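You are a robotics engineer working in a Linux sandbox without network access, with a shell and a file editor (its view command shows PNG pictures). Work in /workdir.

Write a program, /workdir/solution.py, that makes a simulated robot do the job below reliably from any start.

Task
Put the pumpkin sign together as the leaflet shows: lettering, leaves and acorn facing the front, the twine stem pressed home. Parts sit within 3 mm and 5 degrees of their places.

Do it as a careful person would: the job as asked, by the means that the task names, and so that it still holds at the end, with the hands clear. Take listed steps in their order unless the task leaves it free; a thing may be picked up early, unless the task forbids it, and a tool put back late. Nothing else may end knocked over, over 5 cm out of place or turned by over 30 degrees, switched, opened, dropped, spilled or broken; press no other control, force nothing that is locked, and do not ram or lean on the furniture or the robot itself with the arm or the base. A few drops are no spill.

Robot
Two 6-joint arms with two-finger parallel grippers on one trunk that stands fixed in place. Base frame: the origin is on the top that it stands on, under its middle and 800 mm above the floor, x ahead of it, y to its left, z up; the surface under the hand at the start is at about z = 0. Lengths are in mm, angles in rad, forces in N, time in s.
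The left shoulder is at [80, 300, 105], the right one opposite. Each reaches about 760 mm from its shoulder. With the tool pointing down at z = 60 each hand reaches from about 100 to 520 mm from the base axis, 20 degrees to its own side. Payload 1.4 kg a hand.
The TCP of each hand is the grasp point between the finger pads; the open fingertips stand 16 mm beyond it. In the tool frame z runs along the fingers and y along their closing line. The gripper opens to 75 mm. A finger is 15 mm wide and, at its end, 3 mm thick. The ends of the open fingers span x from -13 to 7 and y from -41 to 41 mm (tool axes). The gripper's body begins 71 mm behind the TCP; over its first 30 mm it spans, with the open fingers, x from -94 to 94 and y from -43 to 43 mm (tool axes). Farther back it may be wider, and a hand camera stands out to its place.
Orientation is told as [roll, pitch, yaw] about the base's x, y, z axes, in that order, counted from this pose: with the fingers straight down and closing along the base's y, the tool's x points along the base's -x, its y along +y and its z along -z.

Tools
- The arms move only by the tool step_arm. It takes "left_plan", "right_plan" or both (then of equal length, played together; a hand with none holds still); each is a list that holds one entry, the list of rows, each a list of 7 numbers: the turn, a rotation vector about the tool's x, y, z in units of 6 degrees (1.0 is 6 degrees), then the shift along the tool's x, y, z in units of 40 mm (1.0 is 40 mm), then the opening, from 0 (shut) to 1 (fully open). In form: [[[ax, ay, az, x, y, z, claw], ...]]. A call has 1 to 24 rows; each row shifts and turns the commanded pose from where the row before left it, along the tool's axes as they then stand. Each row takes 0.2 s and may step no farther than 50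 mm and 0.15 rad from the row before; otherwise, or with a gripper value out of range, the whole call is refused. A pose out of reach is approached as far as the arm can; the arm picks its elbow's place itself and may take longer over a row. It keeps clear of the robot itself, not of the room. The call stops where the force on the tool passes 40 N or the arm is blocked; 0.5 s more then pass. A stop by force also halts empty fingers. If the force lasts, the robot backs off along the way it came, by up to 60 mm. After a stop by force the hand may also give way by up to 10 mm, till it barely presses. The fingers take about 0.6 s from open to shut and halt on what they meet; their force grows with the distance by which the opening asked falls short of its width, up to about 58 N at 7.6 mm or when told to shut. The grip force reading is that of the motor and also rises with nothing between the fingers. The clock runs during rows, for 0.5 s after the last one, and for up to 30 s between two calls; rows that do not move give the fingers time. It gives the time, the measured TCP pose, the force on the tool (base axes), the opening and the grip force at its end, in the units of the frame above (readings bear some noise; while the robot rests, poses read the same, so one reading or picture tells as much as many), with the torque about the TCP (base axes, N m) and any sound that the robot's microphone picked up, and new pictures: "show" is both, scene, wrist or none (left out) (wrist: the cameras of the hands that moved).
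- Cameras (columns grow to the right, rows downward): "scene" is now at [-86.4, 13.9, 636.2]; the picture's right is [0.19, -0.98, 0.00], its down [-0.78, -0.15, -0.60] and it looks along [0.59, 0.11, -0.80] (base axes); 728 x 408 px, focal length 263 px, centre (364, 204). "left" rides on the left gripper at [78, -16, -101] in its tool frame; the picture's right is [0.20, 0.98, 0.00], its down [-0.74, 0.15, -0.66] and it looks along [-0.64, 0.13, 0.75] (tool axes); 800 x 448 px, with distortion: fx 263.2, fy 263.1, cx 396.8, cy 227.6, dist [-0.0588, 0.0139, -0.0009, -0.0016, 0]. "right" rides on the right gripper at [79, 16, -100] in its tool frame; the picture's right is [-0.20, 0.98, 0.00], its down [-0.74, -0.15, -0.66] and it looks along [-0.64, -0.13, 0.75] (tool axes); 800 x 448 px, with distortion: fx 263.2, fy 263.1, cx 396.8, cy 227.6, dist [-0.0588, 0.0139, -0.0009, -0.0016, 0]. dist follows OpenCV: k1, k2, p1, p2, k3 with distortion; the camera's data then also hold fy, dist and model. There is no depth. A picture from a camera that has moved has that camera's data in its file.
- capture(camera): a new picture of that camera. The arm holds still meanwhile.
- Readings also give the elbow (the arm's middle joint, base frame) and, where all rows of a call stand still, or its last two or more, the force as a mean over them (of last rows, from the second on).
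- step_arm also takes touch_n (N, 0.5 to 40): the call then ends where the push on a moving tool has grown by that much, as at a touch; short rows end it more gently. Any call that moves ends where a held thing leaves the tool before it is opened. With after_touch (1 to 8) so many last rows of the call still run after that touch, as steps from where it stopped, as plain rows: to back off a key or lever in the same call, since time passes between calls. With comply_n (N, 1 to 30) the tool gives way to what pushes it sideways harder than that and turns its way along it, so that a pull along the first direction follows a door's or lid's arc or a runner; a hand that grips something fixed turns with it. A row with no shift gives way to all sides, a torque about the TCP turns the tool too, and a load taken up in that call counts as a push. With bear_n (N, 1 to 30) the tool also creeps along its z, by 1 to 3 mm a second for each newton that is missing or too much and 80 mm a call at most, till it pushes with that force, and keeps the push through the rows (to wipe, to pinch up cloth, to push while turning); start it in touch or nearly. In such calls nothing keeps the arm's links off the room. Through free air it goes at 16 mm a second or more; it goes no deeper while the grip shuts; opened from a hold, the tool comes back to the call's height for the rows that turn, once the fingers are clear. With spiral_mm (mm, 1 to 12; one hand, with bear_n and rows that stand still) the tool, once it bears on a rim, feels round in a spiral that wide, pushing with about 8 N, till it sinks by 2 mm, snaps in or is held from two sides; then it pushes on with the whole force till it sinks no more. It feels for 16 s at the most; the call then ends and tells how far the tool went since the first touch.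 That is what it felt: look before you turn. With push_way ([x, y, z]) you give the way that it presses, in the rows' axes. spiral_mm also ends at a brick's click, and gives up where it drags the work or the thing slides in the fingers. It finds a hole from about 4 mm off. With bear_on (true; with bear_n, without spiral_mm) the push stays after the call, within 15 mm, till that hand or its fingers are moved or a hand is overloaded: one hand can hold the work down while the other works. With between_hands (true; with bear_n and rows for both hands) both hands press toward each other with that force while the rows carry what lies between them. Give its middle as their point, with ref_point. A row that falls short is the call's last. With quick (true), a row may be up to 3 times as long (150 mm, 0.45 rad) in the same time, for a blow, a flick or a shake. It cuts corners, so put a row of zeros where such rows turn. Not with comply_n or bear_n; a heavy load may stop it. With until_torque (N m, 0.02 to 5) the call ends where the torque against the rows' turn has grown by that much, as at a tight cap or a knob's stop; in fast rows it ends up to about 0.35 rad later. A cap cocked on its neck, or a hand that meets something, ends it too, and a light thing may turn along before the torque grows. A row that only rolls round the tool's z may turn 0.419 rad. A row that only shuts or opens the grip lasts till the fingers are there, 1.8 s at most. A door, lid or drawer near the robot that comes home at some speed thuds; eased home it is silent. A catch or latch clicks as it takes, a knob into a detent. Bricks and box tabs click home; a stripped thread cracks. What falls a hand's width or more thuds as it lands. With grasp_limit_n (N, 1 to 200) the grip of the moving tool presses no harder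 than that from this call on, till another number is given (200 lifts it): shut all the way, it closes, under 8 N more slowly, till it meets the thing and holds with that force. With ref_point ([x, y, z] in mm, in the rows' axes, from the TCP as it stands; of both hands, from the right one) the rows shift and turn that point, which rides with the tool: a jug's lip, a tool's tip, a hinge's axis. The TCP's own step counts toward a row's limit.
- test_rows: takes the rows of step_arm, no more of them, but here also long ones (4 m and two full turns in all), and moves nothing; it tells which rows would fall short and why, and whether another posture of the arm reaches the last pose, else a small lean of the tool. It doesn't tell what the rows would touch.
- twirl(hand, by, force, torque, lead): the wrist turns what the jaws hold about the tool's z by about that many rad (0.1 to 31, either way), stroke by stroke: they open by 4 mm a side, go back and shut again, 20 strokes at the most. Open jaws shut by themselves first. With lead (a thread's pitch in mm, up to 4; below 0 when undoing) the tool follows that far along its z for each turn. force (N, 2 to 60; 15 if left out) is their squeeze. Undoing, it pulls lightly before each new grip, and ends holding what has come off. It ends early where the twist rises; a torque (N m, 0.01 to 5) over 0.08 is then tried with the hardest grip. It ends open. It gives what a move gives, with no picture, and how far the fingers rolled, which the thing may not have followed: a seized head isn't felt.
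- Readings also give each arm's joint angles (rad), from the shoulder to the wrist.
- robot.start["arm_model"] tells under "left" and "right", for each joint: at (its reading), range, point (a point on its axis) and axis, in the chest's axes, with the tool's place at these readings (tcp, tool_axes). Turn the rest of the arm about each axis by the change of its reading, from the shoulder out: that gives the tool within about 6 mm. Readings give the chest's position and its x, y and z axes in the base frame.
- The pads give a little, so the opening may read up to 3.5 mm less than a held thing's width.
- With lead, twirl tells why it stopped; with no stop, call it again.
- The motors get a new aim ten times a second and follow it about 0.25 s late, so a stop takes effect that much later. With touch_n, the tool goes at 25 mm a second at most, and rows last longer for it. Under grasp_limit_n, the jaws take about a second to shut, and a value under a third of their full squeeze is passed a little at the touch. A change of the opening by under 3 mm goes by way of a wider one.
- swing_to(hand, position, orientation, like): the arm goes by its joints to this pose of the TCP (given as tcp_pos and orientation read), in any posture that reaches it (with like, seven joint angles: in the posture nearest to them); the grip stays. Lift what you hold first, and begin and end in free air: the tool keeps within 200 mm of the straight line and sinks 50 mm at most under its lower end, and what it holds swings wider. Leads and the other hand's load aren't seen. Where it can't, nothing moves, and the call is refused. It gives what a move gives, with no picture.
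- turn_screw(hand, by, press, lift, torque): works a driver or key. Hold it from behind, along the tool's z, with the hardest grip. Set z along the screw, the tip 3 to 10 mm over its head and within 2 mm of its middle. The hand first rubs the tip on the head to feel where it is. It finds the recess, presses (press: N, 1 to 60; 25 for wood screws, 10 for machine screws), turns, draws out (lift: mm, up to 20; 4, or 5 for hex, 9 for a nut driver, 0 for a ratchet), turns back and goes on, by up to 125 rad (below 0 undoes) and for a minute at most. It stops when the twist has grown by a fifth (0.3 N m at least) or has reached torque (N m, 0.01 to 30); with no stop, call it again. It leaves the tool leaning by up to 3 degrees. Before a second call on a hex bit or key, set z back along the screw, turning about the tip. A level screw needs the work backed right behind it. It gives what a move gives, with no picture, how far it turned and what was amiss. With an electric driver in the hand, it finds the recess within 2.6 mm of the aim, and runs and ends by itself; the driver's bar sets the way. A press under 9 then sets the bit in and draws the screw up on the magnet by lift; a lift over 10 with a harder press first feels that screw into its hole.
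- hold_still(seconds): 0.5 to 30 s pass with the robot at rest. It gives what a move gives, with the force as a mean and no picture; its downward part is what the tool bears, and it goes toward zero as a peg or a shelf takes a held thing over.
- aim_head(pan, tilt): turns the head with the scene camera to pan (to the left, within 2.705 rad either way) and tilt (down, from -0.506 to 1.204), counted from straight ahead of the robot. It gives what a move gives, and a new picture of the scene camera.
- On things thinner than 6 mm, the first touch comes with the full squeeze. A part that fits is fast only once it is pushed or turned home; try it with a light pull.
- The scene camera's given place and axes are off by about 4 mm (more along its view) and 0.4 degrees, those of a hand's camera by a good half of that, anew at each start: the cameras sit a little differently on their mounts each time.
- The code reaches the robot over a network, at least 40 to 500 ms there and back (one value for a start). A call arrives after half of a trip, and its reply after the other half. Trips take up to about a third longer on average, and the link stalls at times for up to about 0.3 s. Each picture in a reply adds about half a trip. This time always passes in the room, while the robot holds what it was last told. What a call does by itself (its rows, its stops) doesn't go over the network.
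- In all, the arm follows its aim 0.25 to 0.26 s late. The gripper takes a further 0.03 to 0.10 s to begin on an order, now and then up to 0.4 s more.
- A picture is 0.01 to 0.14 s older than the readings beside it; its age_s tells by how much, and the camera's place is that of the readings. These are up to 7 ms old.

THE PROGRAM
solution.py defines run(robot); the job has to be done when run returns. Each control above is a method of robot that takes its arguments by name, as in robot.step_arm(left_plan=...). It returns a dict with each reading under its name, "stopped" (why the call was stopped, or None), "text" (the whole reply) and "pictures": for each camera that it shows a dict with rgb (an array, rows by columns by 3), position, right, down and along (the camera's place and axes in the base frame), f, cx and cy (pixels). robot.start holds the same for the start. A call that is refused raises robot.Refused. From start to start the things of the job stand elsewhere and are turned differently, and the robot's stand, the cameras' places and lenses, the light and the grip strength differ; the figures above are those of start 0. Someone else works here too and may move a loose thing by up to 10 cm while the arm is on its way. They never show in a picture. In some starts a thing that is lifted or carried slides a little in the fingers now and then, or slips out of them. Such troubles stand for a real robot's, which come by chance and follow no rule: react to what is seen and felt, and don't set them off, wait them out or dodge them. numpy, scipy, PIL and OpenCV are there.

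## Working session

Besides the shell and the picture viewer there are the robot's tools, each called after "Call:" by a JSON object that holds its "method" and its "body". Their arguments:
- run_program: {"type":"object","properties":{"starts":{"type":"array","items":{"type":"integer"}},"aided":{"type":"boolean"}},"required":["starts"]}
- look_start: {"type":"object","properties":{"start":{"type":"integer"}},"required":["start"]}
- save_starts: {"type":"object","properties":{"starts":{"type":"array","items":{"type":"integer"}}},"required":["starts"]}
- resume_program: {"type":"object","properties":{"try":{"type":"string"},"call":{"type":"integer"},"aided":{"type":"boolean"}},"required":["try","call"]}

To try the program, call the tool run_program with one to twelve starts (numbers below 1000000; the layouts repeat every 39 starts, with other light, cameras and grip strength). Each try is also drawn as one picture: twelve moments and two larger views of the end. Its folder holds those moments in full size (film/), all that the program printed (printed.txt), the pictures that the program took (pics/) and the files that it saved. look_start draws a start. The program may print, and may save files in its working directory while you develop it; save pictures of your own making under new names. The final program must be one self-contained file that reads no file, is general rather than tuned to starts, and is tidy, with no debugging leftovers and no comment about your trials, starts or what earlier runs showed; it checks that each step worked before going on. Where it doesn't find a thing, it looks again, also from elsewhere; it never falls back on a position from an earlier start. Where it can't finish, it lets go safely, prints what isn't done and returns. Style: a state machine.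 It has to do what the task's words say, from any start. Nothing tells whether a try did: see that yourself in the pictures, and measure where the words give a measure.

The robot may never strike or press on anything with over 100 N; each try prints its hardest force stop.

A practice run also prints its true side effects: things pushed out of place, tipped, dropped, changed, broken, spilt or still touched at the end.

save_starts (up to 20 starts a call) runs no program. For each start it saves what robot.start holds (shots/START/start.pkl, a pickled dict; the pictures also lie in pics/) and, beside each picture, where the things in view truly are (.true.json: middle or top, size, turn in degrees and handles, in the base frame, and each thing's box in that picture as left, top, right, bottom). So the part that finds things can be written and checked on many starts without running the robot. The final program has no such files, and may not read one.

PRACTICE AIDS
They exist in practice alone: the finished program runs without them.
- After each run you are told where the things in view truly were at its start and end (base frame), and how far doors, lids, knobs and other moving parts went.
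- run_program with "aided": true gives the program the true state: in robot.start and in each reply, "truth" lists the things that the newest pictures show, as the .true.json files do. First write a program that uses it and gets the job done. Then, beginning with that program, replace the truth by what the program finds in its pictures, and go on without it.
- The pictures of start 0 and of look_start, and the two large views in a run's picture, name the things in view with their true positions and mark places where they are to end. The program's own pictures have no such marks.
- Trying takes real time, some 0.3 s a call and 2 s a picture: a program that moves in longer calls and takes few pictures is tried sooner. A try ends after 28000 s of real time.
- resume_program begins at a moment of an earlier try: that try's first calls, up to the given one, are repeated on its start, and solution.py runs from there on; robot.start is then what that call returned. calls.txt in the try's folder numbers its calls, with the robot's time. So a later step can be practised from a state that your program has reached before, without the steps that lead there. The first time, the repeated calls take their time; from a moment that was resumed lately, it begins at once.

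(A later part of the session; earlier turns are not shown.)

```bash
cd /workdir && wc -l src/*.py dev/*.py && cat src/00*.py src/10*.py src/20*.py src/30*.py
```

```text
     9 src/00_head.py
   178 src/10_geometry.py
    82 src/20_mesh.py
   172 src/30_shapes.py
   107 src/40_belief.py
   357 src/50_vision.py
   180 src/60_arm.py
   166 src/70_room.py
   187 src/75_grasps.py
   149 src/80_eyes.py
   244 src/85_hands.py
   264 src/90_job.py
    13 dev/c1.py
    16 dev/c2.py
    17 dev/c3.py
     9 dev/calls.py
    42 dev/collect.py
    31 dev/common.py
     7 dev/data.py
     4 dev/ed.py
    46 dev/errfit.py
    25 dev/ex1.py
    19 dev/ex2.py
    19 dev/ex3.py
    21 dev/ex4.py
    18 dev/ex5.py
    12 dev/f1.py
     7 dev/f2.py
    16 dev/fr1.py
    11 dev/fr2.py
    17 dev/fr3.py
    15 dev/g1.py
    12 dev/g2.py
    46 dev/g3.py
    32 dev/g4.py
    25 dev/harness.py
   127 dev/kin0.py
     8 dev/lay.py
    25 dev/m1.py
     6 dev/p1.py
    18 dev/r1.py
    16 dev/r2.py
    42 dev/r3.py
    11 dev/r4.py
    33 dev/replay.py
    81 dev/sfm.py
    73 dev/shapefit.py
     9 dev/shotsheet.py
    10 dev/show.py
    14 dev/simlift.py
     7 dev/t1.py
    15 dev/t2.py
    20 dev/t3.py
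    28 dev/t4.py
    28 dev/t5.py
    38 dev/t6.py
    11 dev/t7.py
    47 dev/tail.py
    14 dev/v1.py
    20 dev/v2.py
    38 dev/v3.py
    11 dev/w1.py
    19 dev/w2.py
  3344 total
import itertools
import math
from collections import Counter
from typing import NamedTuple

import cv2
import numpy as np
from scipy.linalg import block_diag
from scipy.spatial.transform import Rotation


# ---------------------------------------------------------------- geometry

X, Y, Z = np.eye(3)
FINGERS_DOWN = np.diag([-1.0, 1.0, -1.0])


def unit(v):
    v = np.asarray(v, float)
    return v / (np.linalg.norm(v, axis=-1, keepdims=True) + 1e-12)


def rot(vector):
    """Rotation matrices of rotation vectors."""
    return Rotation.from_rotvec(np.array(vector, float)).as_matrix()


def rotvec(R):
    return Rotation.from_matrix(R).as_rotvec()


def spin(axis, angle):
    """Rotations about a coordinate axis (0, 1 or 2), for an array of angles."""
    angle = np.asarray(angle, float)
    i, j = (axis + 1) % 3, (axis + 2) % 3
    R = np.zeros(angle.shape + (3, 3))
    R[..., axis, axis] = 1
    R[..., i, i] = R[..., j, j] = np.cos(angle)
    R[..., j, i] = np.sin(angle)
    R[..., i, j] = -np.sin(angle)
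    return R


def frame(R=np.eye(3), p=(0, 0, 0)):
    """Homogeneous transform(s) from rotation(s) and position(s)."""
    R, p = np.asarray(R, float), np.asarray(p, float)
    T = np.zeros(np.broadcast_shapes(R.shape[:-2], p.shape[:-1]) + (4, 4))
    T[..., :3, :3], T[..., :3, 3], T[..., 3, 3] = R, p, 1
    return T


def shift(x=0.0, y=0.0, z=0.0):
    return frame(p=(x, y, z))


def turned(axis, angle):
    return frame(spin(axis, angle))


def upright(x, y, z, yaw):
    return frame(spin(2, yaw), np.stack(np.broadcast_arrays(x, y, z), -1))


def inv(T):
    R = np.swapaxes(T[..., :3, :3], -1, -2)
    return frame(R, -(R @ T[..., :3, 3:])[..., 0])


def carry(T, points):
    """Points taken through transform(s) T."""
    points = np.asarray(points, float)
    place = T[..., :3, 3] if points.ndim == 1 else T[..., None, :3, 3]
    return points @ np.swapaxes(T[..., :3, :3], -1, -2) + place


def nudge(d):
    """The transform(s) of a small step: three shifts, then a rotation vector."""
    d = np.asarray(d, float)
    return frame(rot(d[..., 3:]), d[..., :3])


def step_between(A, B):
    """The step d for which A @ nudge(d) is B."""
    D = inv(A) @ B
    return np.r_[D[:3, 3], rotvec(D[:3, :3])]


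def adjoint(T):
    """Takes a small step in T's own axes to the same step in its parent's axes."""
    R = T[:3, :3]
    return np.block([[R, np.cross(T[:3, 3], R.T).T], [np.zeros((3, 3)), R]])


def blend(A, B, count):
    """Poses on the straight way from A (left out) to B."""
    d = step_between(A, B)
    return np.array([A @ nudge(d * t) for t in np.arange(1, count + 1) / count])


def yaw_of(T):
    return math.atan2(T[1, 0], T[0, 0])


def wrap(angle):
    return (angle + math.pi) % (2 * math.pi) - math.pi


def angle_between(a, b):
    return np.arccos(np.clip(np.sum(unit(a) * unit(b), -1), -1, 1))


def grid(*axes):
    """All combinations of the values, as one flat array for each axis."""
    return [a.ravel() for a in np.meshgrid(*axes, indexing="ij")]


class Kinematics:
    """One arm: turret, shoulder, elbow, wrist pitch, wrist yaw and roll."""

    def __init__(self, model, chest):
        joints = [0, 1, 3, 4, 5, 6]
        point = np.array(model["point"])[joints] + chest
        at = np.array(model["at"])[joints]
        tcp, axes = np.array(model["tcp"]) + chest, np.array(model["tool_axes"])
        self.base = np.r_[point[0, :2], point[1, 2]]
        self.offset = np.linalg.norm((point[1] - point[0])[:2])
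        self.upper = np.linalg.norm(point[2] - point[1])
        self.fore = np.linalg.norm(point[3] - point[2])
        self.crook = at[1] + at[2] - math.acos((point[3] - point[2])[2] / self.fore)
        knuckle = point[5] + axes[2] * ((point[4] - point[5]) @ axes[2])
        self.hand = axes @ (tcp - knuckle)
        self.link = np.linalg.norm(knuckle - point[3])
        limits = np.array(model["range"])[joints]
        limits[0] = -2.4, 2.4
        limits[4] -= math.pi / 2
        self.low, self.high = limits.T

    def chain(self, q):
        """Tool pose(s), the joints' places and their axes."""
        q = np.asarray(q, float)
        turret = spin(2, q[..., 0])

        def leaning(angle):
            return np.sin(angle)[..., None] * turret[..., 0] + np.cos(angle)[..., None] * Z

        shoulder = self.base + self.offset * turret[..., 0]
        elbow = shoulder + self.upper * leaning(q[..., 1])
        wrist = elbow + self.fore * leaning(q[..., 1] + q[..., 2] - self.crook)
        pitched = turret @ spin(1, q[..., 1:4].sum(-1))
        knuckle = wrist + self.link * pitched[..., 2]
        R = pitched @ spin(0, q[..., 4]) @ spin(2, q[..., 5])
        zero = 0 * shoulder
        places = np.stack([zero + self.base, shoulder, elbow, wrist, knuckle, knuckle], -2)
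        axes = np.stack([zero + Z] + [turret[..., 1]] * 3 + [pitched[..., 0], R[..., 2]], -2)
        return frame(R, knuckle + R @ self.hand), places, axes

    def forward(self, q):
        return self.chain(q)[0]

    def jacobian(self, q):
        """The tool's step, in its own axes, for each joint's turn."""
        T, places, axes = self.chain(q)
        R = T[:3, :3]
        return np.c_[np.cross(axes, T[:3, 3] - places) @ R, axes @ R].T

    def inverse(self, T):
        """Joint angles for pose(s) T; a pose too far away gives a stretched elbow."""
        R = T[..., :3, :3]
        knuckle = T[..., :3, 3] - R @ self.hand - self.base
        turret = np.arctan2(knuckle[..., 1], knuckle[..., 0])
        local = spin(2, -turret) @ R
        pitch = np.arctan2(local[..., 0, 2], local[..., 2, 2]) % (2 * math.pi)
        side = -np.arcsin(np.clip(local[..., 1, 2], -1, 1))
        roll = np.arctan2(local[..., 1, 0], local[..., 1, 1])
        out = np.hypot(knuckle[..., 0], knuckle[..., 1]) - self.offset - self.link * np.sin(pitch)
        up = knuckle[..., 2] - self.link * np.cos(pitch)
        bend = np.arccos(np.clip((out ** 2 + up ** 2 - self.upper ** 2 - self.fore ** 2)
                                 / (2 * self.upper * self.fore), -1, 1))
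        lean = np.arctan2(out, up) - np.arctan2(self.fore * np.sin(bend),
                                                self.upper + self.fore * np.cos(bend))
        elbow = bend + self.crook
        return np.stack([turret, lean, elbow, pitch - lean - elbow, side, roll], -1)

    def slack(self, q):
        """How far the posture is from the nearest joint limit or the stretched elbow."""
        ends = np.minimum(q - self.low, self.high - q).min(-1)
        return np.minimum(ends, q[..., 2] - self.crook - 0.2)


# ---------------------------------------------------------------- meshes

class Mesh:
    """A surface made of lofts: (material, rings), each ring a closed row of points."""

    def __init__(self, *lofts):
        self.lofts, corners, materials = lofts, [], []
        for material, rings in lofts:
            rings = np.asarray(rings, float)
            a, d = rings[:-1], rings[1:]
            b, c = np.roll(a, -1, 1), np.roll(d, -1, 1)
            triangles = np.r_[np.stack([a, b, c], 2), np.stack([a, c, d], 2)].reshape(-1, 3, 3)
            corners.append(triangles)
            materials.append(np.full(len(triangles), material))
        corners, materials = np.concatenate(corners), np.concatenate(materials)
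        normals = np.cross(corners[:, 1] - corners[:, 0], corners[:, 2] - corners[:, 0])
        real = np.linalg.norm(normals, axis=1) > 1e-6
        self.corners, self.materials, self.normals = corners[real], materials[real], unit(normals[real])
        self.points, index = np.unique(self.corners.reshape(-1, 3).round(4) + 0.0, axis=0, return_inverse=True)
        sides = {}
        for face, (i, j, k) in enumerate(index.reshape(-1, 3)):
            for a, b in ((i, j), (j, k), (k, i)):
                sides.setdefault((min(a, b), max(a, b)), []).append(face)
        self.ends = self.points[np.array(list(sides))]
        self.faces = np.array([(faces[0], faces[-1]) for faces in sides.values()])
        self.middle = (self.points.min(0) + self.points.max(0)) / 2
        self.radius = np.linalg.norm(self.points - self.middle, axis=1).max()

    def edges(self, eye, spacing):
        """Points on the outline and creases as seen from eye, about spacing (rad) apart.

        Gives their places, their directions, their faces and which lie on the outline.
        """
        facing = np.sum(self.normals * (eye - self.corners[:, 0]), 1) > 0
        first, second = self.faces.T
        outline = (facing[first] != facing[second]) | (first == second)
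        sharp = np.sum(self.normals[first] * self.normals[second], 1) < 0.6
        drawn = np.nonzero(outline | (sharp & facing[first]))[0]
        a, b = self.ends[drawn, 0], self.ends[drawn, 1]
        span = angle_between(a - eye, b - eye) + 1e-9
        total = np.cumsum(span)
        marks = np.arange(min(spacing, total[-1]) / 2, total[-1], spacing)
        k = np.searchsorted(total, marks)
        places = b[k] + (a - b)[k] * ((total[k] - marks) / span[k])[:, None]
        face = np.where(facing[first], first, second)[drawn[k]]
        return places, unit(b - a)[k], face, outline[drawn[k]]


def hidden(points, corners, margin=0.6):
    """Which points lie behind a triangle; all in a camera's frame."""
    if not len(points) or not len(corners):
        return np.zeros(len(points), bool)
    a, b, c = corners[:, 0], corners[:, 1], corners[:, 2]
    dual = np.stack([np.cross(b, c), np.cross(c, a), np.cross(a, b)])
    dual /= (np.sum(dual[0] * a, 1) + 1e-9)[:, None]
    weights = (points - margin * unit(points)).astype(np.float32) @ dual.transpose(0, 2, 1).astype(np.float32)
    return ((weights.min(0) > 0) & (weights.sum(0) > 1)).any(1)


def rounded(length, width, radius, z):
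    """A ring: a rectangle with rounded corners, at height z."""
    turn = np.add.outer(np.arange(4), np.linspace(0, 1, 4)).ravel() * math.pi / 2
    signs = np.repeat([[1, 1], [-1, 1], [-1, -1], [1, -1]], 4, 0)
    flat = signs * (np.array([length, width]) / 2 - radius) + radius * np.c_[np.cos(turn), np.sin(turn)]
    return np.c_[flat, np.full(16, z)]


def lathe(profile, place=(0, 0, 0), sides=18):
    """Rings of a body of revolution about z, from (radius, height) pairs."""
    turn = np.arange(sides) * 2 * math.pi / sides
    return np.array([np.c_[r * np.cos(turn), r * np.sin(turn), np.full(sides, z)] for r, z in profile]) + place


def capped(*rings):
    """The rings with both ends closed."""
    return [0 * rings[0] + rings[0].mean(0), *rings, 0 * rings[-1] + rings[-1].mean(0)]


def slab(length, width, radius, height):
    return capped(rounded(length, width, radius, 0), rounded(length, width, radius, height))


# ---------------------------------------------------------------- the kit and the gripper

GREY, TAN, TWINE, BLUE, CREAM, PAPER, BROWN, PLAIN, DARK = range(9)
PEG = 18.0
TAB = 20.0
FOOT_TOP, REST_TOP, TRAY_TOP = 32.0, 27.0, 25.0
STEM_TOP = 46.0
HOLES = {"stem": (0.0, 0.0, 152.0), "acorn spray": (-46.0, 0.0, 160.0), "leaf spray": (46.0, 0.0, 160.0)}
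LEAFLET_LEAN = 0.535
TRIMMINGS = "leaf spray", "acorn spray", "stem"
WEIGHTS = {"foot": 9.5, "board": 2.5, "stem": 0.2, "acorn spray": 0.1, "leaf spray": 0.1}


class Shape(Mesh):
    """A mesh with boxes (lowest and highest corner) that stand in for it as an obstacle."""

    def __init__(self, boxes, *lofts):
        super().__init__(*lofts)
        low, high = np.array(boxes, float).transpose(1, 0, 2)
        self.boxes, self.halves = frame(p=(low + high) / 2), (high - low) / 2
        share = np.linspace(0, 1, 12)[:, None, None]
        dots = (self.ends[:, 0] * share + self.ends[:, 1] * (1 - share)).reshape(-1, 3)
        dots = dots[np.argsort(-np.linalg.norm(dots - self.middle, axis=1))]
        self.dots = dots[np.unique(np.floor(dots * 4 / self.radius), axis=0, return_index=True)[1]]


def block(material, length, width, radius, height):
    box = (-length / 2, -width / 2, 0), (length / 2, width / 2, height)
    return Shape([box], (material, slab(length, width, radius, height)))


def foot_shape():
    rings = slab(169.7, 77.7, 5.4, FOOT_TOP)[:-1]
    rings += [rounded(82, 19.1, 0, FOOT_TOP), rounded(82, 19.1, 0, 10), rounded(0, 0, 0, 10)]
    walls = [((-85, -39, 0), (85, -9.5, FOOT_TOP)), ((-85, 9.5, 0), (85, 39, FOOT_TOP)), ((-41, -10, 0), (41, 10, 10)),
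             ((-85, -10, 0), (-41, 10, FOOT_TOP)), ((41, -10, 0), (85, 10, FOOT_TOP))]
    return Shape(walls, (GREY, rings))


def board_shape():
    """The pumpkin, lettered towards -y, with its origin under the tab."""
    half = np.array([(40, 0), (40, TAB), (69.5, TAB), (81.2, 28.7), (91, 42.2), (97.6, 56.2), (101.7, 71.3),
                     (103.2, 87.4), (102.2, 101.7), (99, 116.3), (93.3, 130.2), (84.6, 143.5), (72.9, 154.3),
                     (62, 160), (28.7, 160), (22.8, 157.3), (14.9, 152)])
    x, z = np.r_[half, half[::-1] * [-1, 1]].T
    back, front = np.c_[x, 0 * x + 9, z], np.c_[x, 0 * x - 9, z]
    boxes = [((-62, -9, TAB), (62, 9, 160)), ((-88, -9, TAB), (88, 9, 150)), ((-103, -9, 35), (103, 9, 130))]
    holes = [(PLAIN, lathe([(3.57, 0.1), (0, 0.1)], place, 12)) for place in HOLES.values()]
    return Shape(boxes, (BROWN, capped(back, front)), *holes)


def peg():
    return PLAIN, lathe([(0, -PEG), (2, -PEG), (3, 1 - PEG), (3, 0)], sides=12)


def stem_shape():
    """The twine stem, with its origin where the peg begins."""
    body = lathe([(0, 0), (11.6, 0), (8.65, STEM_TOP), (0, STEM_TOP)])
    return Shape([((-11, -11, 0), (11, 11, STEM_TOP))], (TWINE, body), peg())


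def spray_shape(material, side):
    """Three maple leaves that fan out to one side of a collar; the cream ones bear an acorn."""
    half = np.array([(0, -3, 39.1), (4.7, -2, 31.3), (7, -1.4, 25.7), (12.2, -2.2, 26.6), (8.7, -0.4, 9.6),
                     (23, -3.1, 18.1), (21.7, -3, 10.1), (28.2, -4.6, 11.6), (20.6, -2.2, 0.2),
                     (23.4, -3.1, -2.5), (12.8, -0.7, -8.1), (15.2, -1.5, -13.3), (0, 0.5, -11.8)])
    rim = np.r_[half, half[-2:0:-1] * [-1, 1, 1]] @ spin(0, -0.026).T
    lofts = [peg(), (TWINE, lathe([(0, 0), (7.55, 0), (7.55, 14), (0, 14)], sides=14))]
    for angle, scale, stalk, depth in (0.087, 1, 18.1, -1.3), (0.505, 0.96, 18.4, 0.95), (0.939, 0.924, 19, 3.45):
        leaf = (np.array([0 * rim, rim * scale]) + (0, depth, stalk)) @ spin(1, angle).T
        lofts.append((material, (leaf + (0, 0, 14)) * (side, 1, 1)))
    left, right = sorted((-25 * side, 44 * side))
    boxes = [((-7.5, -7.5, -PEG), (7.5, 7.5, 14)), ((left, -6, 18), (right, 4, 68))]
    if material == CREAM:
        nut = [(0, 13.7), (4, 17.2), (7.9, 21.4), (9.3, 31.4), (10.5, 33.8), (9.4, 39.5), (0, 39.6)]
        lofts.append((PLAIN, lathe(nut, (-2.8, -12.1, 0), 12)))
        boxes.append(((-12, -22, 16), (7, 0, 39)))
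    return Shape(boxes, *lofts)


def leaflet_shape():
    """The leaflet's sheet in its own plane, with the stand behind it."""
    rim = np.array([(-210, 0, 0), (210, 0, 0), (210, 0, 303), (-210, 0, 303)], float)
    return Shape([((-210, 0, -30), (210, 166, 303))], (PAPER, [0 * rim + rim.mean(0), rim]))


def finger_shape(side):
    """One finger in the tool's axes, with its pad at y = 0."""
    cuts = [(-62, -97, 2.3, 25), (-54, -97, 2, 24.7), (-30, -45, 2, 14.4), (-11.6, -25.3, 0, 7.2),
            (0, -17.5, 0, 5.1), (12, -7, 0, 3), (15.5, -3.5, 0, 2.4)]
    rings = np.array([[(7.3, inner, z), (7.3, outer, z), (back, min(outer, inner + 12), z), (back, inner, z)]
                      for z, back, inner, outer in cuts])
    return Mesh((DARK, capped(*rings[:, ::side] * (1, side, 1))))


def finger_pair(width):
    return Mesh(*((DARK, np.array(FINGERS[side].lofts[0][1]) + side * width / 2 * Y) for side in FINGERS))


FOOT, BOARD, STEM, LEAFLET = foot_shape(), board_shape(), stem_shape(), leaflet_shape()
ACORN_SPRAY, LEAF_SPRAY = spray_shape(CREAM, -1), spray_shape(BLUE, 1)
REST, TRAY = block(TAN, 220, 120, 7.5, REST_TOP), block(TAN, 170, 190, 7.6, TRAY_TOP)
LADEN_REST = Mesh(*REST.lofts, (BROWN, np.array(BOARD.lofts[0][1]) + (REST_TOP - TAB) * Z))
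FINGERS = {side: finger_shape(side) for side in (1, -1)}
PALM = Mesh((DARK, np.array(slab(110, 92, 0, 38)) + (-45, 0, -90)))

# Balls (x, y, z, radius) that cover a finger, and the rest of the hand.
FINGER_BALLS = np.array([(5, 1.3, 13.5, 2.3), (-2, 1.3, 13.5, 2.3), (4, 2, 6, 3), (-9, 2, 6, 3), (4, 3, -3, 4),
                         (-16, 3, -3, 4), (2, 4, -14, 6), (-23, 4, -14, 6), (0, 7, -28, 9), (-18, 7, -28, 9),
                         (-36, 7, -28, 9), (-3, 13, -50, 14), (-30, 13, -50, 14), (-58, 11, -48, 14),
                         (-86, 12, -56, 14)])
HAND_BALLS = np.array([(x, y, -74, 21) for x in (-10, -45, -82) for y in (-27, 0, 27)]
                      + [(-44, 0, -105, 36), (-44, 0, -135, 36), (10, 0, -108, 14), (45, 0, -108, 18)], float)


class Habit(NamedTuple):
    """How a thing shows from afar (colour, its middle and size) and the ways that it may lie on a surface."""
    mesh: Mesh
    material: int
    anchor: tuple
    size: float
    stances: np.ndarray
    rise: float = 0.3
    tilt: float = 0.002

    def looseness(self, T, slide, turn):
        """The covariance of a pose T that is free to slide and turn on the table."""
        level = frame(T[:3, :3].T, self.anchor)
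        rise, tilt = (min(self.rise, 0.5), min(self.tilt, 0.04)) if T[2, 2] > 0.99 else (self.rise, self.tilt)
        return sigmas_about(level, (slide, slide, rise), (tilt, tilt, turn))


def all_round(poses, yaws=np.arange(12) * math.pi / 6):
    return np.array([turned(2, yaw) @ T for T in poses for yaw in yaws])


def tumbled(shape, count=40):
    """The shape resting on the table in all manner of tilts."""
    k = np.arange(count) + 0.5
    poses = turned(0, np.arccos(1 - 2 * k / count)) @ turned(2, k * 2.39996)
    return [shift(z=-carry(T, shape.points)[:, 2].min()) @ T for T in poses]


def resting(up, height):
    """The pose in which a thing's own direction up points upwards."""
    return shift(z=height) @ frame(rot(unit(np.cross(up, Z)) * angle_between(up, Z)))


def spray_stances(shape, *usual):
    fine = np.arange(24) * math.pi / 12
    return np.r_[all_round(tumbled(shape)), all_round([np.eye(4), *usual], fine)]


HALF_TURN = np.arange(9) * math.pi / 9
HABITS = {
    "leaflet": Habit(LEAFLET, PAPER, (0, 0, 150), 300,
                     all_round([shift(z=3) @ turned(0, -LEAFLET_LEAN)], (-1.8, -1.57, -1.3)), 4, 0.015),
    "tray": Habit(TRAY, TAN, (0, 0, 20), 150, all_round([np.eye(4)], HALF_TURN - math.pi)),
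    "rest": Habit(LADEN_REST, TAN, (0, -25, 20), 130, all_round([np.eye(4)], HALF_TURN - math.pi)),
    "foot": Habit(FOOT, GREY, (0, 0, 25), 100, all_round([np.eye(4)], HALF_TURN - math.pi)),
    "board": Habit(BOARD, BROWN, (0, 0, 90), 150,
                   all_round([shift(z=14) @ turned(0, side * math.pi / 2) for side in (1, -1)]), 10, 0.12),
    "stem": Habit(STEM, TWINE, (0, 0, 22), 30, np.r_[
        all_round([shift(z=11.6) @ turned(0, 1.635)]), [np.eye(4), shift(z=PEG), shift(z=STEM_TOP) @ turned(0, math.pi)]],
        2, 0.05),
    "acorn spray": Habit(ACORN_SPRAY, CREAM, (-9, 0, 42), 50, spray_stances(
        ACORN_SPRAY, resting((-0.64, 0.71, 0.3), 9), resting((0.34, 0.85, 0.41), 11), resting((0, -1, -0.16), 9.7)),
        5, 0.2),
    "leaf spray": Habit(LEAF_SPRAY, BLUE, (9, 0, 42), 50, spray_stances(LEAF_SPRAY), 5, 0.2),
}
```

```bash
cd /workdir && cat src/40*.py src/50*.py
```

```text
# ---------------------------------------------------------------- what is known, and how well

def sigmas(shifts, turns):
    """The covariance of a step with these deviations (one number, or one for each axis)."""
    return np.diag(np.r_[shifts * np.ones(3), turns * np.ones(3)] ** 2)


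def sigmas_about(pivot, shifts, turns):
    """The same for a step along and about the axes of pivot, a pose in the body's frame."""
    return adjoint(pivot) @ sigmas(shifts, turns) @ adjoint(pivot).T


class Belief:
    """A Kalman filter over joint offsets, camera mounts and the things' poses, six unknowns each."""

    def __init__(self):
        self.cov = np.zeros((0, 0))
        self.owners = []

    def reserve(self, cov, correct):
        """Adds six unknowns; correct(step) applies what is learnt about them."""
        self.cov = block_diag(self.cov, cov)
        self.owners.append(correct)
        return slice(len(self.cov) - 6, len(self.cov))

    def rows(self, slot=slice(0, 0)):
        H = np.zeros((6, len(self.cov)))
        H[:, slot] = np.eye(6)[:, :slot.stop - slot.start]
        return H

    def spread(self, H):
        return H @ self.cov @ H.T

    def redefine(self, slot, H, noise):
        """The unknowns in slot become H times all the unknowns, plus noise."""
        F = np.eye(len(self.cov))
        F[slot] = H
        self.cov = F @ self.cov @ F.T
        self.cov[slot, slot] += noise

    def learn(self, H, information, pull):
        """Takes in a measurement of H times the unknowns; pull is information times its value."""
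        shared = self.cov @ H.T
        gain = shared @ np.linalg.inv(np.eye(6) + information @ H @ shared)
        for correct, step in zip(self.owners, (gain @ pull).reshape(-1, 6)):
            correct(step)
        self.cov = self.cov - gain @ information @ shared.T
        self.cov = (self.cov + self.cov.T) / 2


class Body:
    """Something with an uncertain pose, fixed to a parent or, without one, to the table."""

    def __init__(self, belief, parent, local, cov):
        self.belief, self.parent, self.local = belief, parent, local
        self.slot = belief.reserve(cov, self.correct)

    def correct(self, step):
        self.local = self.local @ nudge(step)

    def pose(self):
        return self.parent.pose() @ self.local if self.parent else self.local

    def sway(self):
        """How the pose, in its own axes, depends on the unknowns."""
        own = self.belief.rows(self.slot)
        return own + adjoint(inv(self.local)) @ self.parent.sway() if self.parent else own

    def seen_from(self, other):
        """The pose relative to another body, and how it depends on the unknowns."""
        if other is None:
            return self.pose(), self.sway()
        T = inv(other.pose()) @ self.pose()
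        return T, self.sway() - adjoint(inv(T)) @ other.sway()

    def fix_to(self, parent, cov):
        """From now on it rides with parent; cov is how much it may have moved in the change."""
        self.local, H = self.seen_from(parent)
        self.parent = parent
        self.belief.redefine(self.slot, H, cov)

    def loosen(self, cov):
        self.fix_to(self.parent, cov)

    def restart(self, T, cov, host=None):
        """Forgets the past: it stands at T, in the frame of its host if it has one."""
        self.parent, self.local = host, T
        self.belief.redefine(self.slot, self.belief.rows(), cov)

    def assume(self, T, cov, host=None):
        """Takes in that it stands at T, in the host's frame if there is one."""
        now, H = self.seen_from(host)
        information = np.linalg.inv(cov)
        self.belief.learn(H, information, information @ step_between(now, T))


class Thing(Body):
    """A thing of the job. Its play is how far it may shift unseen where it now is."""

    def __init__(self, belief, name, shape):
        super().__init__(belief, None, np.eye(4), sigmas(1, 0.01))
        self.name, self.shape, self.known, self.play = name, shape, False, sigmas(1, 0.01)

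    def middle(self):
        return carry(self.pose(), self.shape.middle)


# ---------------------------------------------------------------- seeing

CONTRAST = np.array([[0.577, 0.577, 0.577], [1.4, -1.4, 0], [0.8, 0.8, -1.6]], np.float32)

# Redness and blueness against the table's, how far they may stray, and the range of brightness.
TINTS = {GREY: (-0.28, 0.235, 0.055, -0.9, 0.75), TAN: (-0.17, 0.015, 0.05, -1.0, 1.3),
         BROWN: (-0.03, 0.04, 0.05, -1.3, -0.15), TWINE: (-0.085, -0.105, 0.045, -0.8, 0.7),
         BLUE: (-0.61, 0.56, 0.15, -1.9, 0.5), CREAM: (-0.28, 0.185, 0.045, -0.3, 1.6),
         PAPER: (-0.295, 0.26, 0.05, 0.4, 1.6)}


class Camera(Body):
    """A camera on an arm, or on the head."""

    def __init__(self, belief, name, picture, arm=None):
        axes = Rotation.from_matrix(np.c_[picture["right"], picture["down"], picture["along"]])
        T = frame(axes.as_matrix(), picture["position"])
        if arm:
            super().__init__(belief, arm, inv(arm.reading) @ T, sigmas(2.2, 0.003))
        else:
            super().__init__(belief, None, T, sigmas(4, 0.007))
        self.name, self.wood, self.woods = name, np.array([0.45, -0.35, 4.3]), []
        self.focal = np.array([picture["f"], picture.get("fy", picture["f"])])
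        self.centre = np.array([picture["cx"], picture["cy"]])
        self.size = np.array(picture["rgb"].shape[1::-1])
        self.distortion = picture.get("dist", (0, 0, 0, 0, 0))

    def project(self, points):
        """Pixels of points in the camera's frame."""
        k1, k2, p1, p2, k3 = self.distortion
        depth = np.maximum(points[..., 2], 1)
        x, y = np.clip(points[..., 0] / depth, -4, 4), np.clip(points[..., 1] / depth, -4, 4)
        r = x * x + y * y
        scale = 1 + r * (k1 + r * (k2 + r * k3)) + 2 * p1 * y + 2 * p2 * x
        return np.stack([x * scale + p2 * r, y * scale + p1 * r], -1) * self.focal + self.centre

    def shows(self, points, border=6):
        pixels = self.project(points)
        return (points[..., 2] > 25) & np.all((pixels > border) & (pixels < self.size - border), -1)

    def note_wood(self, shades):
        """Keeps the table's colour up to date; all other colours are judged against it."""
        x, y = grid(np.arange(100, 600, 6), np.arange(-650, 650, 6))
        points = carry(inv(self.pose()), np.c_[x, y, 0 * x])
        pixels = self.project(points[self.shows(points)]).astype(int)
        found = shades[pixels[:, 1], pixels[:, 0]]
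        self.woods.append(found[(found[:, 0] - found[:, 1] > 0.5) & (found[:, 0] > 0.25) & (found[:, 2] > 3.4)])
        if sum(map(len, self.woods)) > 50:
            self.wood = np.median(np.concatenate(self.woods), 0)


def shades_of(rgb):
    """Redness, blueness and brightness, on a log scale."""
    red, green, blue = np.moveaxis(np.log(rgb + 2), -1, 0)
    return np.stack([red - green, blue - green, green], -1)


def blurred(image, sigma):
    return cv2.GaussianBlur(image, (0, 0), sigma)


def sample(image, pixels):
    pixels = pixels.astype(np.float32)
    return cv2.remap(image, pixels[..., 0], pixels[..., 1], cv2.INTER_LINEAR)


class Sighting(NamedTuple):
    """A fitted pose; support is the share of its edges that the picture shows where they belong."""
    pose: np.ndarray
    information: np.ndarray
    pull: np.ndarray
    support: float
    rating: float
    length: float
    share: float

    def plausible(self):
        return self.support > 0.6 and self.support + self.rating / self.length > 0.68

    def convincing(self):
        return self.share > 0.4 and self.support > 0.65 and self.support + self.rating / self.length > 0.88


class Marks:
    """Points on a mesh's visible edges, with their outward normals in the picture."""

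    def __init__(self, view, mesh, T, spacing):
        camera = view.camera
        places, ways, faces, outline = mesh.edges(inv(T)[:3, 3], spacing / camera.focal[0])
        points, corners = carry(T, places), carry(T, mesh.corners)
        own = ~hidden(points, corners)
        keep = own & camera.shows(points)
        keep[keep] = ~view.blocked(points[keep])
        self.share = keep.sum() / max(own.sum(), 1)
        places, ways, faces, outline, points = (a[keep] for a in (places, ways, faces, outline, points))
        pixels = camera.project(points)
        normals = unit(camera.project(carry(T, places + 0.1 * ways)) - pixels)[:, ::-1] * (1, -1)
        inward = camera.project(corners[faces].mean(1)) - pixels
        normals *= np.where(np.sum(normals * inward, 1) > 0, -1, 1)[:, None]
        beside = points + np.c_[normals, 0 * faces] * points[:, 2:] * 1.5 / camera.focal[0]
        free = outline & ~hidden(beside * 3, corners)
        keep = free | ~np.isin(mesh.materials[faces], (CREAM, BLUE, DARK))
        self.places, self.normals, self.free = places[keep], normals[keep], free[keep]
        self.materials, self.spacing = mesh.materials[faces][keep], spacing

    def slopes(self, camera, T):
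        """How far each point moves along its normal, in pixels, for a step of the pose."""
        steps = np.diag([0.01] * 3 + [1e-4] * 3)
        moved = camera.project(carry(T @ nudge(steps), self.places)) - camera.project(carry(T, self.places))
        return np.sum(moved * self.normals, -1).T / steps.diagonal()


class View:
    """A picture, valid until the robot moves. Poses are in the camera's frame."""

    def __init__(self, camera, picture, room):
        rgb = picture["rgb"].astype(np.float32)
        self.camera, self.room, self.random = camera, room, room.random
        self.image = blurred(rgb, 0.6) @ CONTRAST.T
        shades = shades_of(blurred(rgb, 0.8))
        camera.note_wood(shades)
        red, blue, bright = np.moveaxis(shades - camera.wood.astype(np.float32), -1, 0)
        tints = np.zeros((DARK + 1,) + red.shape, np.float32)
        for material, (redness, blueness, stray, dimmest, brightest) in TINTS.items():
            beyond = np.maximum(np.maximum(dimmest - bright, bright - brightest), 0) / 0.25
            tints[material] = np.exp(-(((red - redness) ** 2 + (blue - blueness) ** 2) / stray ** 2 + beyond ** 2) / 2)
        self.tints, self.levels = tints, {}
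        self.meshes, self.balls = [], np.zeros((0, 4))
        self.seen, self.missed = {}, set()

    def level(self, blur):
        """Edge directions (as doubled angles) and colour classes at one degree of blur."""
        if blur not in self.levels:
            image = blurred(self.image, blur * 0.8)
            slope = (cv2.Sobel(image, -1, 1, 0) + 1j * cv2.Sobel(image, -1, 0, 1)) * (0.5 + blur) / 8
            faint = 3 + 0.035 * image[..., 0]
            edges = np.sum(slope ** 2, -1) / (np.sum(np.abs(slope) ** 2, -1) + faint ** 2)
            edges[[0, -1]] = edges[:, [0, -1]] = 0
            self.levels[blur] = edges, np.array([blurred(tint, blur * 0.7) for tint in self.tints])
        return self.levels[blur]

    def attend(self, subject):
        """Notes what may stand in front of the subject: the other things and the arms."""
        back, balls = inv(self.camera.pose()), []
        self.meshes = [(thing.shape, back @ thing.pose()) for thing in self.room.things.values()
                       if thing.known and thing is not subject]
        for arm in self.room.arms:
            T = back @ arm.pose()
            self.meshes.append((PALM, T))
            if arm is not subject:
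                self.meshes += [(FINGERS[side], T @ shift(y=side * arm.width / 2)) for side in FINGERS]
            centres, radii = arm.balls(arm.joints(), arm.width)
            big = radii > 22
            balls.append(np.c_[carry(back, centres[big]), radii[big]])
        balls = np.concatenate(balls)
        self.balls = balls[np.linalg.norm(balls[:, :3], axis=1) > balls[:, 3] + 5]

    def blocked(self, points):
        ranges, rays = np.linalg.norm(points, axis=1), unit(points)
        along = rays @ self.balls[:, :3].T
        near = np.sum(self.balls[:, :3] ** 2, 1) - along ** 2 < self.balls[:, 3] ** 2
        covered = (near & (along > 0) & (along < ranges[:, None])).any(1)
        for mesh, T in self.meshes:
            middle = carry(T, mesh.middle)
            reach = np.clip(rays @ middle, 0, ranges)
            near = ~covered & (np.linalg.norm(rays * reach[:, None] - middle, axis=1) < mesh.radius)
            if near.any():
                covered[near] = hidden(points[near], carry(T, mesh.corners))
        return covered

    def rate(self, marks, poses, blur):
        """How well the picture bears out the marks at each pose, as a length of edge in pixels."""
        edges, tints = self.level(blur)
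        pixels = self.camera.project(carry(poses, marks.places)) + 0.5

        def cells(offset):
            columns, rows = np.moveaxis((pixels + offset * marks.normals).astype(int), -1, 0)
            return np.clip(rows, 0, edges.shape[0] - 1), np.clip(columns, 0, edges.shape[1] - 1)

        edge = np.maximum((edges[cells(0)] * (marks.normals @ (1, -1j)) ** 2).real, 0)
        inside, outside = (tints[(marks.materials, *cells(side * (blur + 1)))] for side in (-1, 1))
        coloured = marks.free & (marks.materials < BROWN)
        worth = np.where(coloured, edge * (0.3 + 0.4 * inside) + 0.7 * inside - 0.5 * outside - 0.35, 0.7 * edge - 0.3)
        return worth.sum(-1) * marks.spacing

    def search(self, mesh, T, cov, count=300, blurs=(4, 4, 4, 2, 2, 1)):
        """The best pose near T that a shrinking cloud of guesses finds, and its rating."""
        marks = Marks(self, mesh, T, max(2.0, 0.07 * self.camera.focal[0] * mesh.radius / np.linalg.norm(T[:3, 3])))
        if len(marks.places) < 8:
            return T, -math.inf
        slopes, prior = marks.slopes(self.camera, T), np.linalg.inv(cov)
        grip, best = slopes.T @ slopes / len(slopes), np.zeros((1, 6))
        for turn, blur in enumerate(blurs):
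            spread = np.linalg.inv(prior + grip / (0.55 * blur) ** 2) if turn else cov * 1.5
            steps = self.random.normal(size=(count * (1 if turn else 3), 6)) @ np.linalg.cholesky(spread).T
            steps = np.r_[best, steps + best[self.random.integers(len(best), size=len(steps))]]
            rating = self.rate(marks, T @ nudge(steps), blur)
            rating -= np.sum(steps @ prior * steps, 1) * 0.003 * len(slopes) * marks.spacing
            best = steps[np.argsort(-rating)[:count // 25 + 1]]
        return T @ nudge(best[0]), rating.max()

    def offsets(self, marks, T, reach):
        """For each mark, how far along its normal the likeliest edge lies, and how clear that is."""
        steps = np.arange(-reach - 1, reach + 1.01, 0.5)
        line = self.camera.project(carry(T, marks.places))[:, None] + steps[:, None] * marks.normals[:, None]
        aside = marks.normals[:, None, ::-1] * (1, -1)
        profile = sum(sample(self.image, line + k * aside) for k in (-1, 0, 1)) / 3
        slope = np.linalg.norm(profile[:, 2:] - profile[:, :-2], axis=2)
        before, peak, after, steps = slope[:, :-2], slope[:, 1:-1], slope[:, 2:], steps[2:-2]
        clear = peak / (2.5 + 0.02 * profile[:, 2:-2, 0])
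        score = np.where((peak >= after) & (peak > before), np.sqrt(clear), 0) * np.exp(-(steps / reach) ** 2)
        for material in set(marks.materials[marks.free]) & set(TINTS):
            some = marks.free & (marks.materials == material)
            inside, outside = (sample(self.tints[material], line[some, 2:-2] + side * marks.normals[some, None])
                               for side in (-2, 2))
            score[some] *= 1 + 0.7 * (inside - outside)
        pick = np.arange(len(score)), score.argmax(1)
        bend = np.minimum(before[pick] - 2 * peak[pick] + after[pick], -1e-6)
        offsets = steps[pick[1]] + np.clip(0.25 * (before[pick] - after[pick]) / bend, -0.25, 0.25)
        return offsets, np.clip((clear[pick] - 0.7) / 1.5, 0, 1) * (score[pick] > 0)

    def fit(self, mesh, guess, T, cov, reaches=(4, 3, 3, 2, 2)):
        """Pulls the mesh from guess onto the picture's edges, held back by the prior (T, cov).

        Gives a Sighting, or None where too little of it is in sight.
        """
        prior = np.linalg.inv(cov)
        for reach in reaches:
            marks = Marks(self, mesh, guess, 2.0 if mesh.radius * 4 < np.linalg.norm(guess[:3, 3]) else 3.0)
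            if len(marks.places) < 12:
                return None
            offsets, clear = self.offsets(marks, guess, reach)
            slopes = np.c_[marks.slopes(self.camera, guess), marks.free]
            behind, step = step_between(guess, T), np.zeros(7)
            for _ in range(3):
                misses = offsets - slopes @ step
                weights = clear / (1 + (misses / (0.3 * reach)) ** 2) * marks.spacing / 2.5
                information = (slopes.T * weights) @ slopes + np.diag([0] * 6 + [12])
                pull = (slopes.T * weights) @ offsets
                step = np.linalg.solve(information + block_diag(prior, 0), pull + np.r_[prior @ behind, 0])
            guess = guess @ nudge(step[:6])
        swell = information[:6, 6] / information[6, 6]
        information, pull = information[:6, :6] - np.outer(swell, information[6, :6]), pull[:6] - swell * pull[6]
        support = np.mean((np.abs(offsets - slopes @ step) < 0.9) * np.minimum(2 * clear, 1))
        return Sighting(guess, information, pull - information @ step[:6], support,
                        float(self.rate(marks, guess, 1)), len(marks.places) * marks.spacing, marks.share)

    def sight(self, body, mesh, play=0.0, guess=None):
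        """Fits the mesh near where the body is expected. Gives None unless the picture bears it out."""
        T, H = body.seen_from(self.camera)
        cov = body.belief.spread(H) + sigmas(0.1, 0.001) + play
        sighting = self.fit(mesh, self.search(mesh, T, cov)[0] if guess is None else guess, T, cov)
        return sighting if sighting and sighting.plausible() else None

    def learn(self, body, sighting):
        T, H = body.seen_from(self.camera)
        flaws = sigmas(3, 0.015) if body.name == "leaflet" else sigmas(0.12, 0.002)
        soften = np.linalg.inv(np.eye(6) + sighting.information @ flaws)
        pull = sighting.pull + sighting.information @ step_between(T, sighting.pose)
        body.belief.learn(H, soften @ sighting.information, soften @ pull)
        self.seen[body] = sighting
        self.missed.discard(body)

    def check_fingers(self):
        """Learns from the empty fingers how the camera sits on its hand."""
        arm = self.camera.parent
        self.attend(arm)
        sighting = self.sight(arm, finger_pair(arm.width))
        if sighting:
            self.learn(arm, sighting)
        return bool(sighting)

    def follow(self, thing, play):
        """Learns from a thing that is where it was, or has shifted within play. Tells whether it is missed."""
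        self.attend(thing)
        marks = Marks(self, thing.shape, thing.seen_from(self.camera)[0], 4)
        if marks.share < 0.2 or len(marks.places) < 18:
            return False
        still, shifted = self.sight(thing, thing.shape), self.sight(thing, thing.shape, play)
        if shifted and shifted.convincing() and (not still or shifted.rating > still.rating + 0.05 * still.length + 8):
            thing.loosen(play)
            self.learn(thing, shifted)
        elif still:
            self.learn(thing, still)
        elif marks.share > 0.5:
            self.missed.add(thing)
        return thing in self.missed

    def lettered(self, board):
        """Whether the board's face that the camera sees bears the light lettering."""
        T = board.seen_from(self.camera)[0]
        x, z = grid(np.arange(-70, 71, 2), np.arange(60, 125, 2))
        points = carry(T, np.c_[x, 0 * x + 9 * np.sign(inv(T)[1, 3]), z])
        self.attend(board)
        points = points[self.camera.shows(points) & ~self.blocked(points)]
        if len(points) < 0.7 * len(x):
            return None
        light = sample(self.image[..., 0], self.camera.project(points)[None])
        return bool(np.mean(light > 1.45 * np.percentile(light, 30)) > 0.04)

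    def spots(self, thing, count):
        """Points on the rays where the thing's colour gathers, the likeliest first."""
        habit, cell = HABITS[thing.name], 4
        x, y = np.meshgrid(np.arange(40, 720, cell), np.arange(-700, 700, cell), indexing="ij")
        places = np.stack([x, y, 0 * x + max(habit.anchor[2], 25)], -1)
        points = carry(inv(self.camera.pose()), places)
        tint = sample(self.level(1)[1][habit.material], self.camera.project(points)) * self.camera.shows(points, 1)
        self.attend(thing)
        tint[tint > 0.1] *= ~self.blocked(points[tint > 0.1])
        response = blurred(tint, 0.3 * habit.size / cell) - blurred(tint, 0.9 * habit.size / cell)
        window = np.ones((int(0.3 * habit.size / cell) * 2 + 1,) * 2)
        peaks = (response == cv2.dilate(response, window)) & (response > 0.04)
        peaks[peaks] = box_gaps(places[peaks], *self.room.bounds()) > -20
        return places[peaks][np.argsort(-response[peaks])[:count]]

    def guesses(self, thing, spots, finalists=14):
        """Tries the thing at the spots in all its stances. Gives (sighting, pose, covariance), best first."""
        habit, here = HABITS[thing.name], self.camera.pose()
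        self.attend(thing)
        doubt, eye, seeds = thing.belief.spread(self.camera.sway()), here[:3, 3], []
        for spot, level, T in itertools.product(spots, self.room.levels(thing), habit.stances):
            anchor = carry(T, habit.anchor)
            place = eye + (spot - eye) * (anchor[2] + level - eye[2]) / (spot[2] - eye[2])
            T = frame(p=place - anchor) @ T
            if not self.room.bears(thing, T, level):
                continue
            own, common = habit.looseness(T, 0.15 * habit.size, 0.2), adjoint(inv(T) @ here)
            cov = own + common @ doubt @ common.T
            seeds.append((self.search(habit.mesh, inv(here) @ T, cov, 40, (4,))[1], T, own, cov))
        found = []
        for _, T, own, cov in sorted(seeds, key=lambda seed: -seed[0])[:finalists]:
            start = inv(here) @ T
            sighting = self.fit(habit.mesh, self.search(habit.mesh, start, cov)[0], start, cov)
            if sighting:
                found.append((sighting, T, own))
        return sorted(found, key=lambda guess: -guess[0].rating)

    def discover(self, thing, spots):
        """Looks for the thing at the spots, whichever way it lies. Tells whether it is there."""
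        habit = HABITS[thing.name]
        for sighting, stance, cov in self.guesses(thing, spots)[:1]:
            log("   discover", thing.name, sighting.support, sighting.rating / sighting.length, sighting.share, carry(self.camera.pose() @ sighting.pose, habit.anchor), (self.camera.pose() @ sighting.pose)[2, :3])
            if sighting.convincing():
                thing.restart(nearest_stance(stance, self.camera.pose() @ sighting.pose, habit.anchor), cov)
                thing.known, thing.play = True, habit.looseness(thing.pose(), 6, 0.12)
                self.learn(thing, self.sight(thing, habit.mesh, guess=sighting.pose) or sighting)
                return True
        return False


def nearest_stance(stance, T, anchor):
    """The stance, slid and turned on the table to where T is."""
    turn = T[:3, :3] @ stance[:3, :3].T
    stance = turned(2, math.atan2(turn[1, 0] - turn[0, 1], turn[0, 0] + turn[1, 1])) @ stance
    return frame(p=(carry(T, anchor) - carry(stance, anchor)) * (1, 1, 0)) @ stance
```

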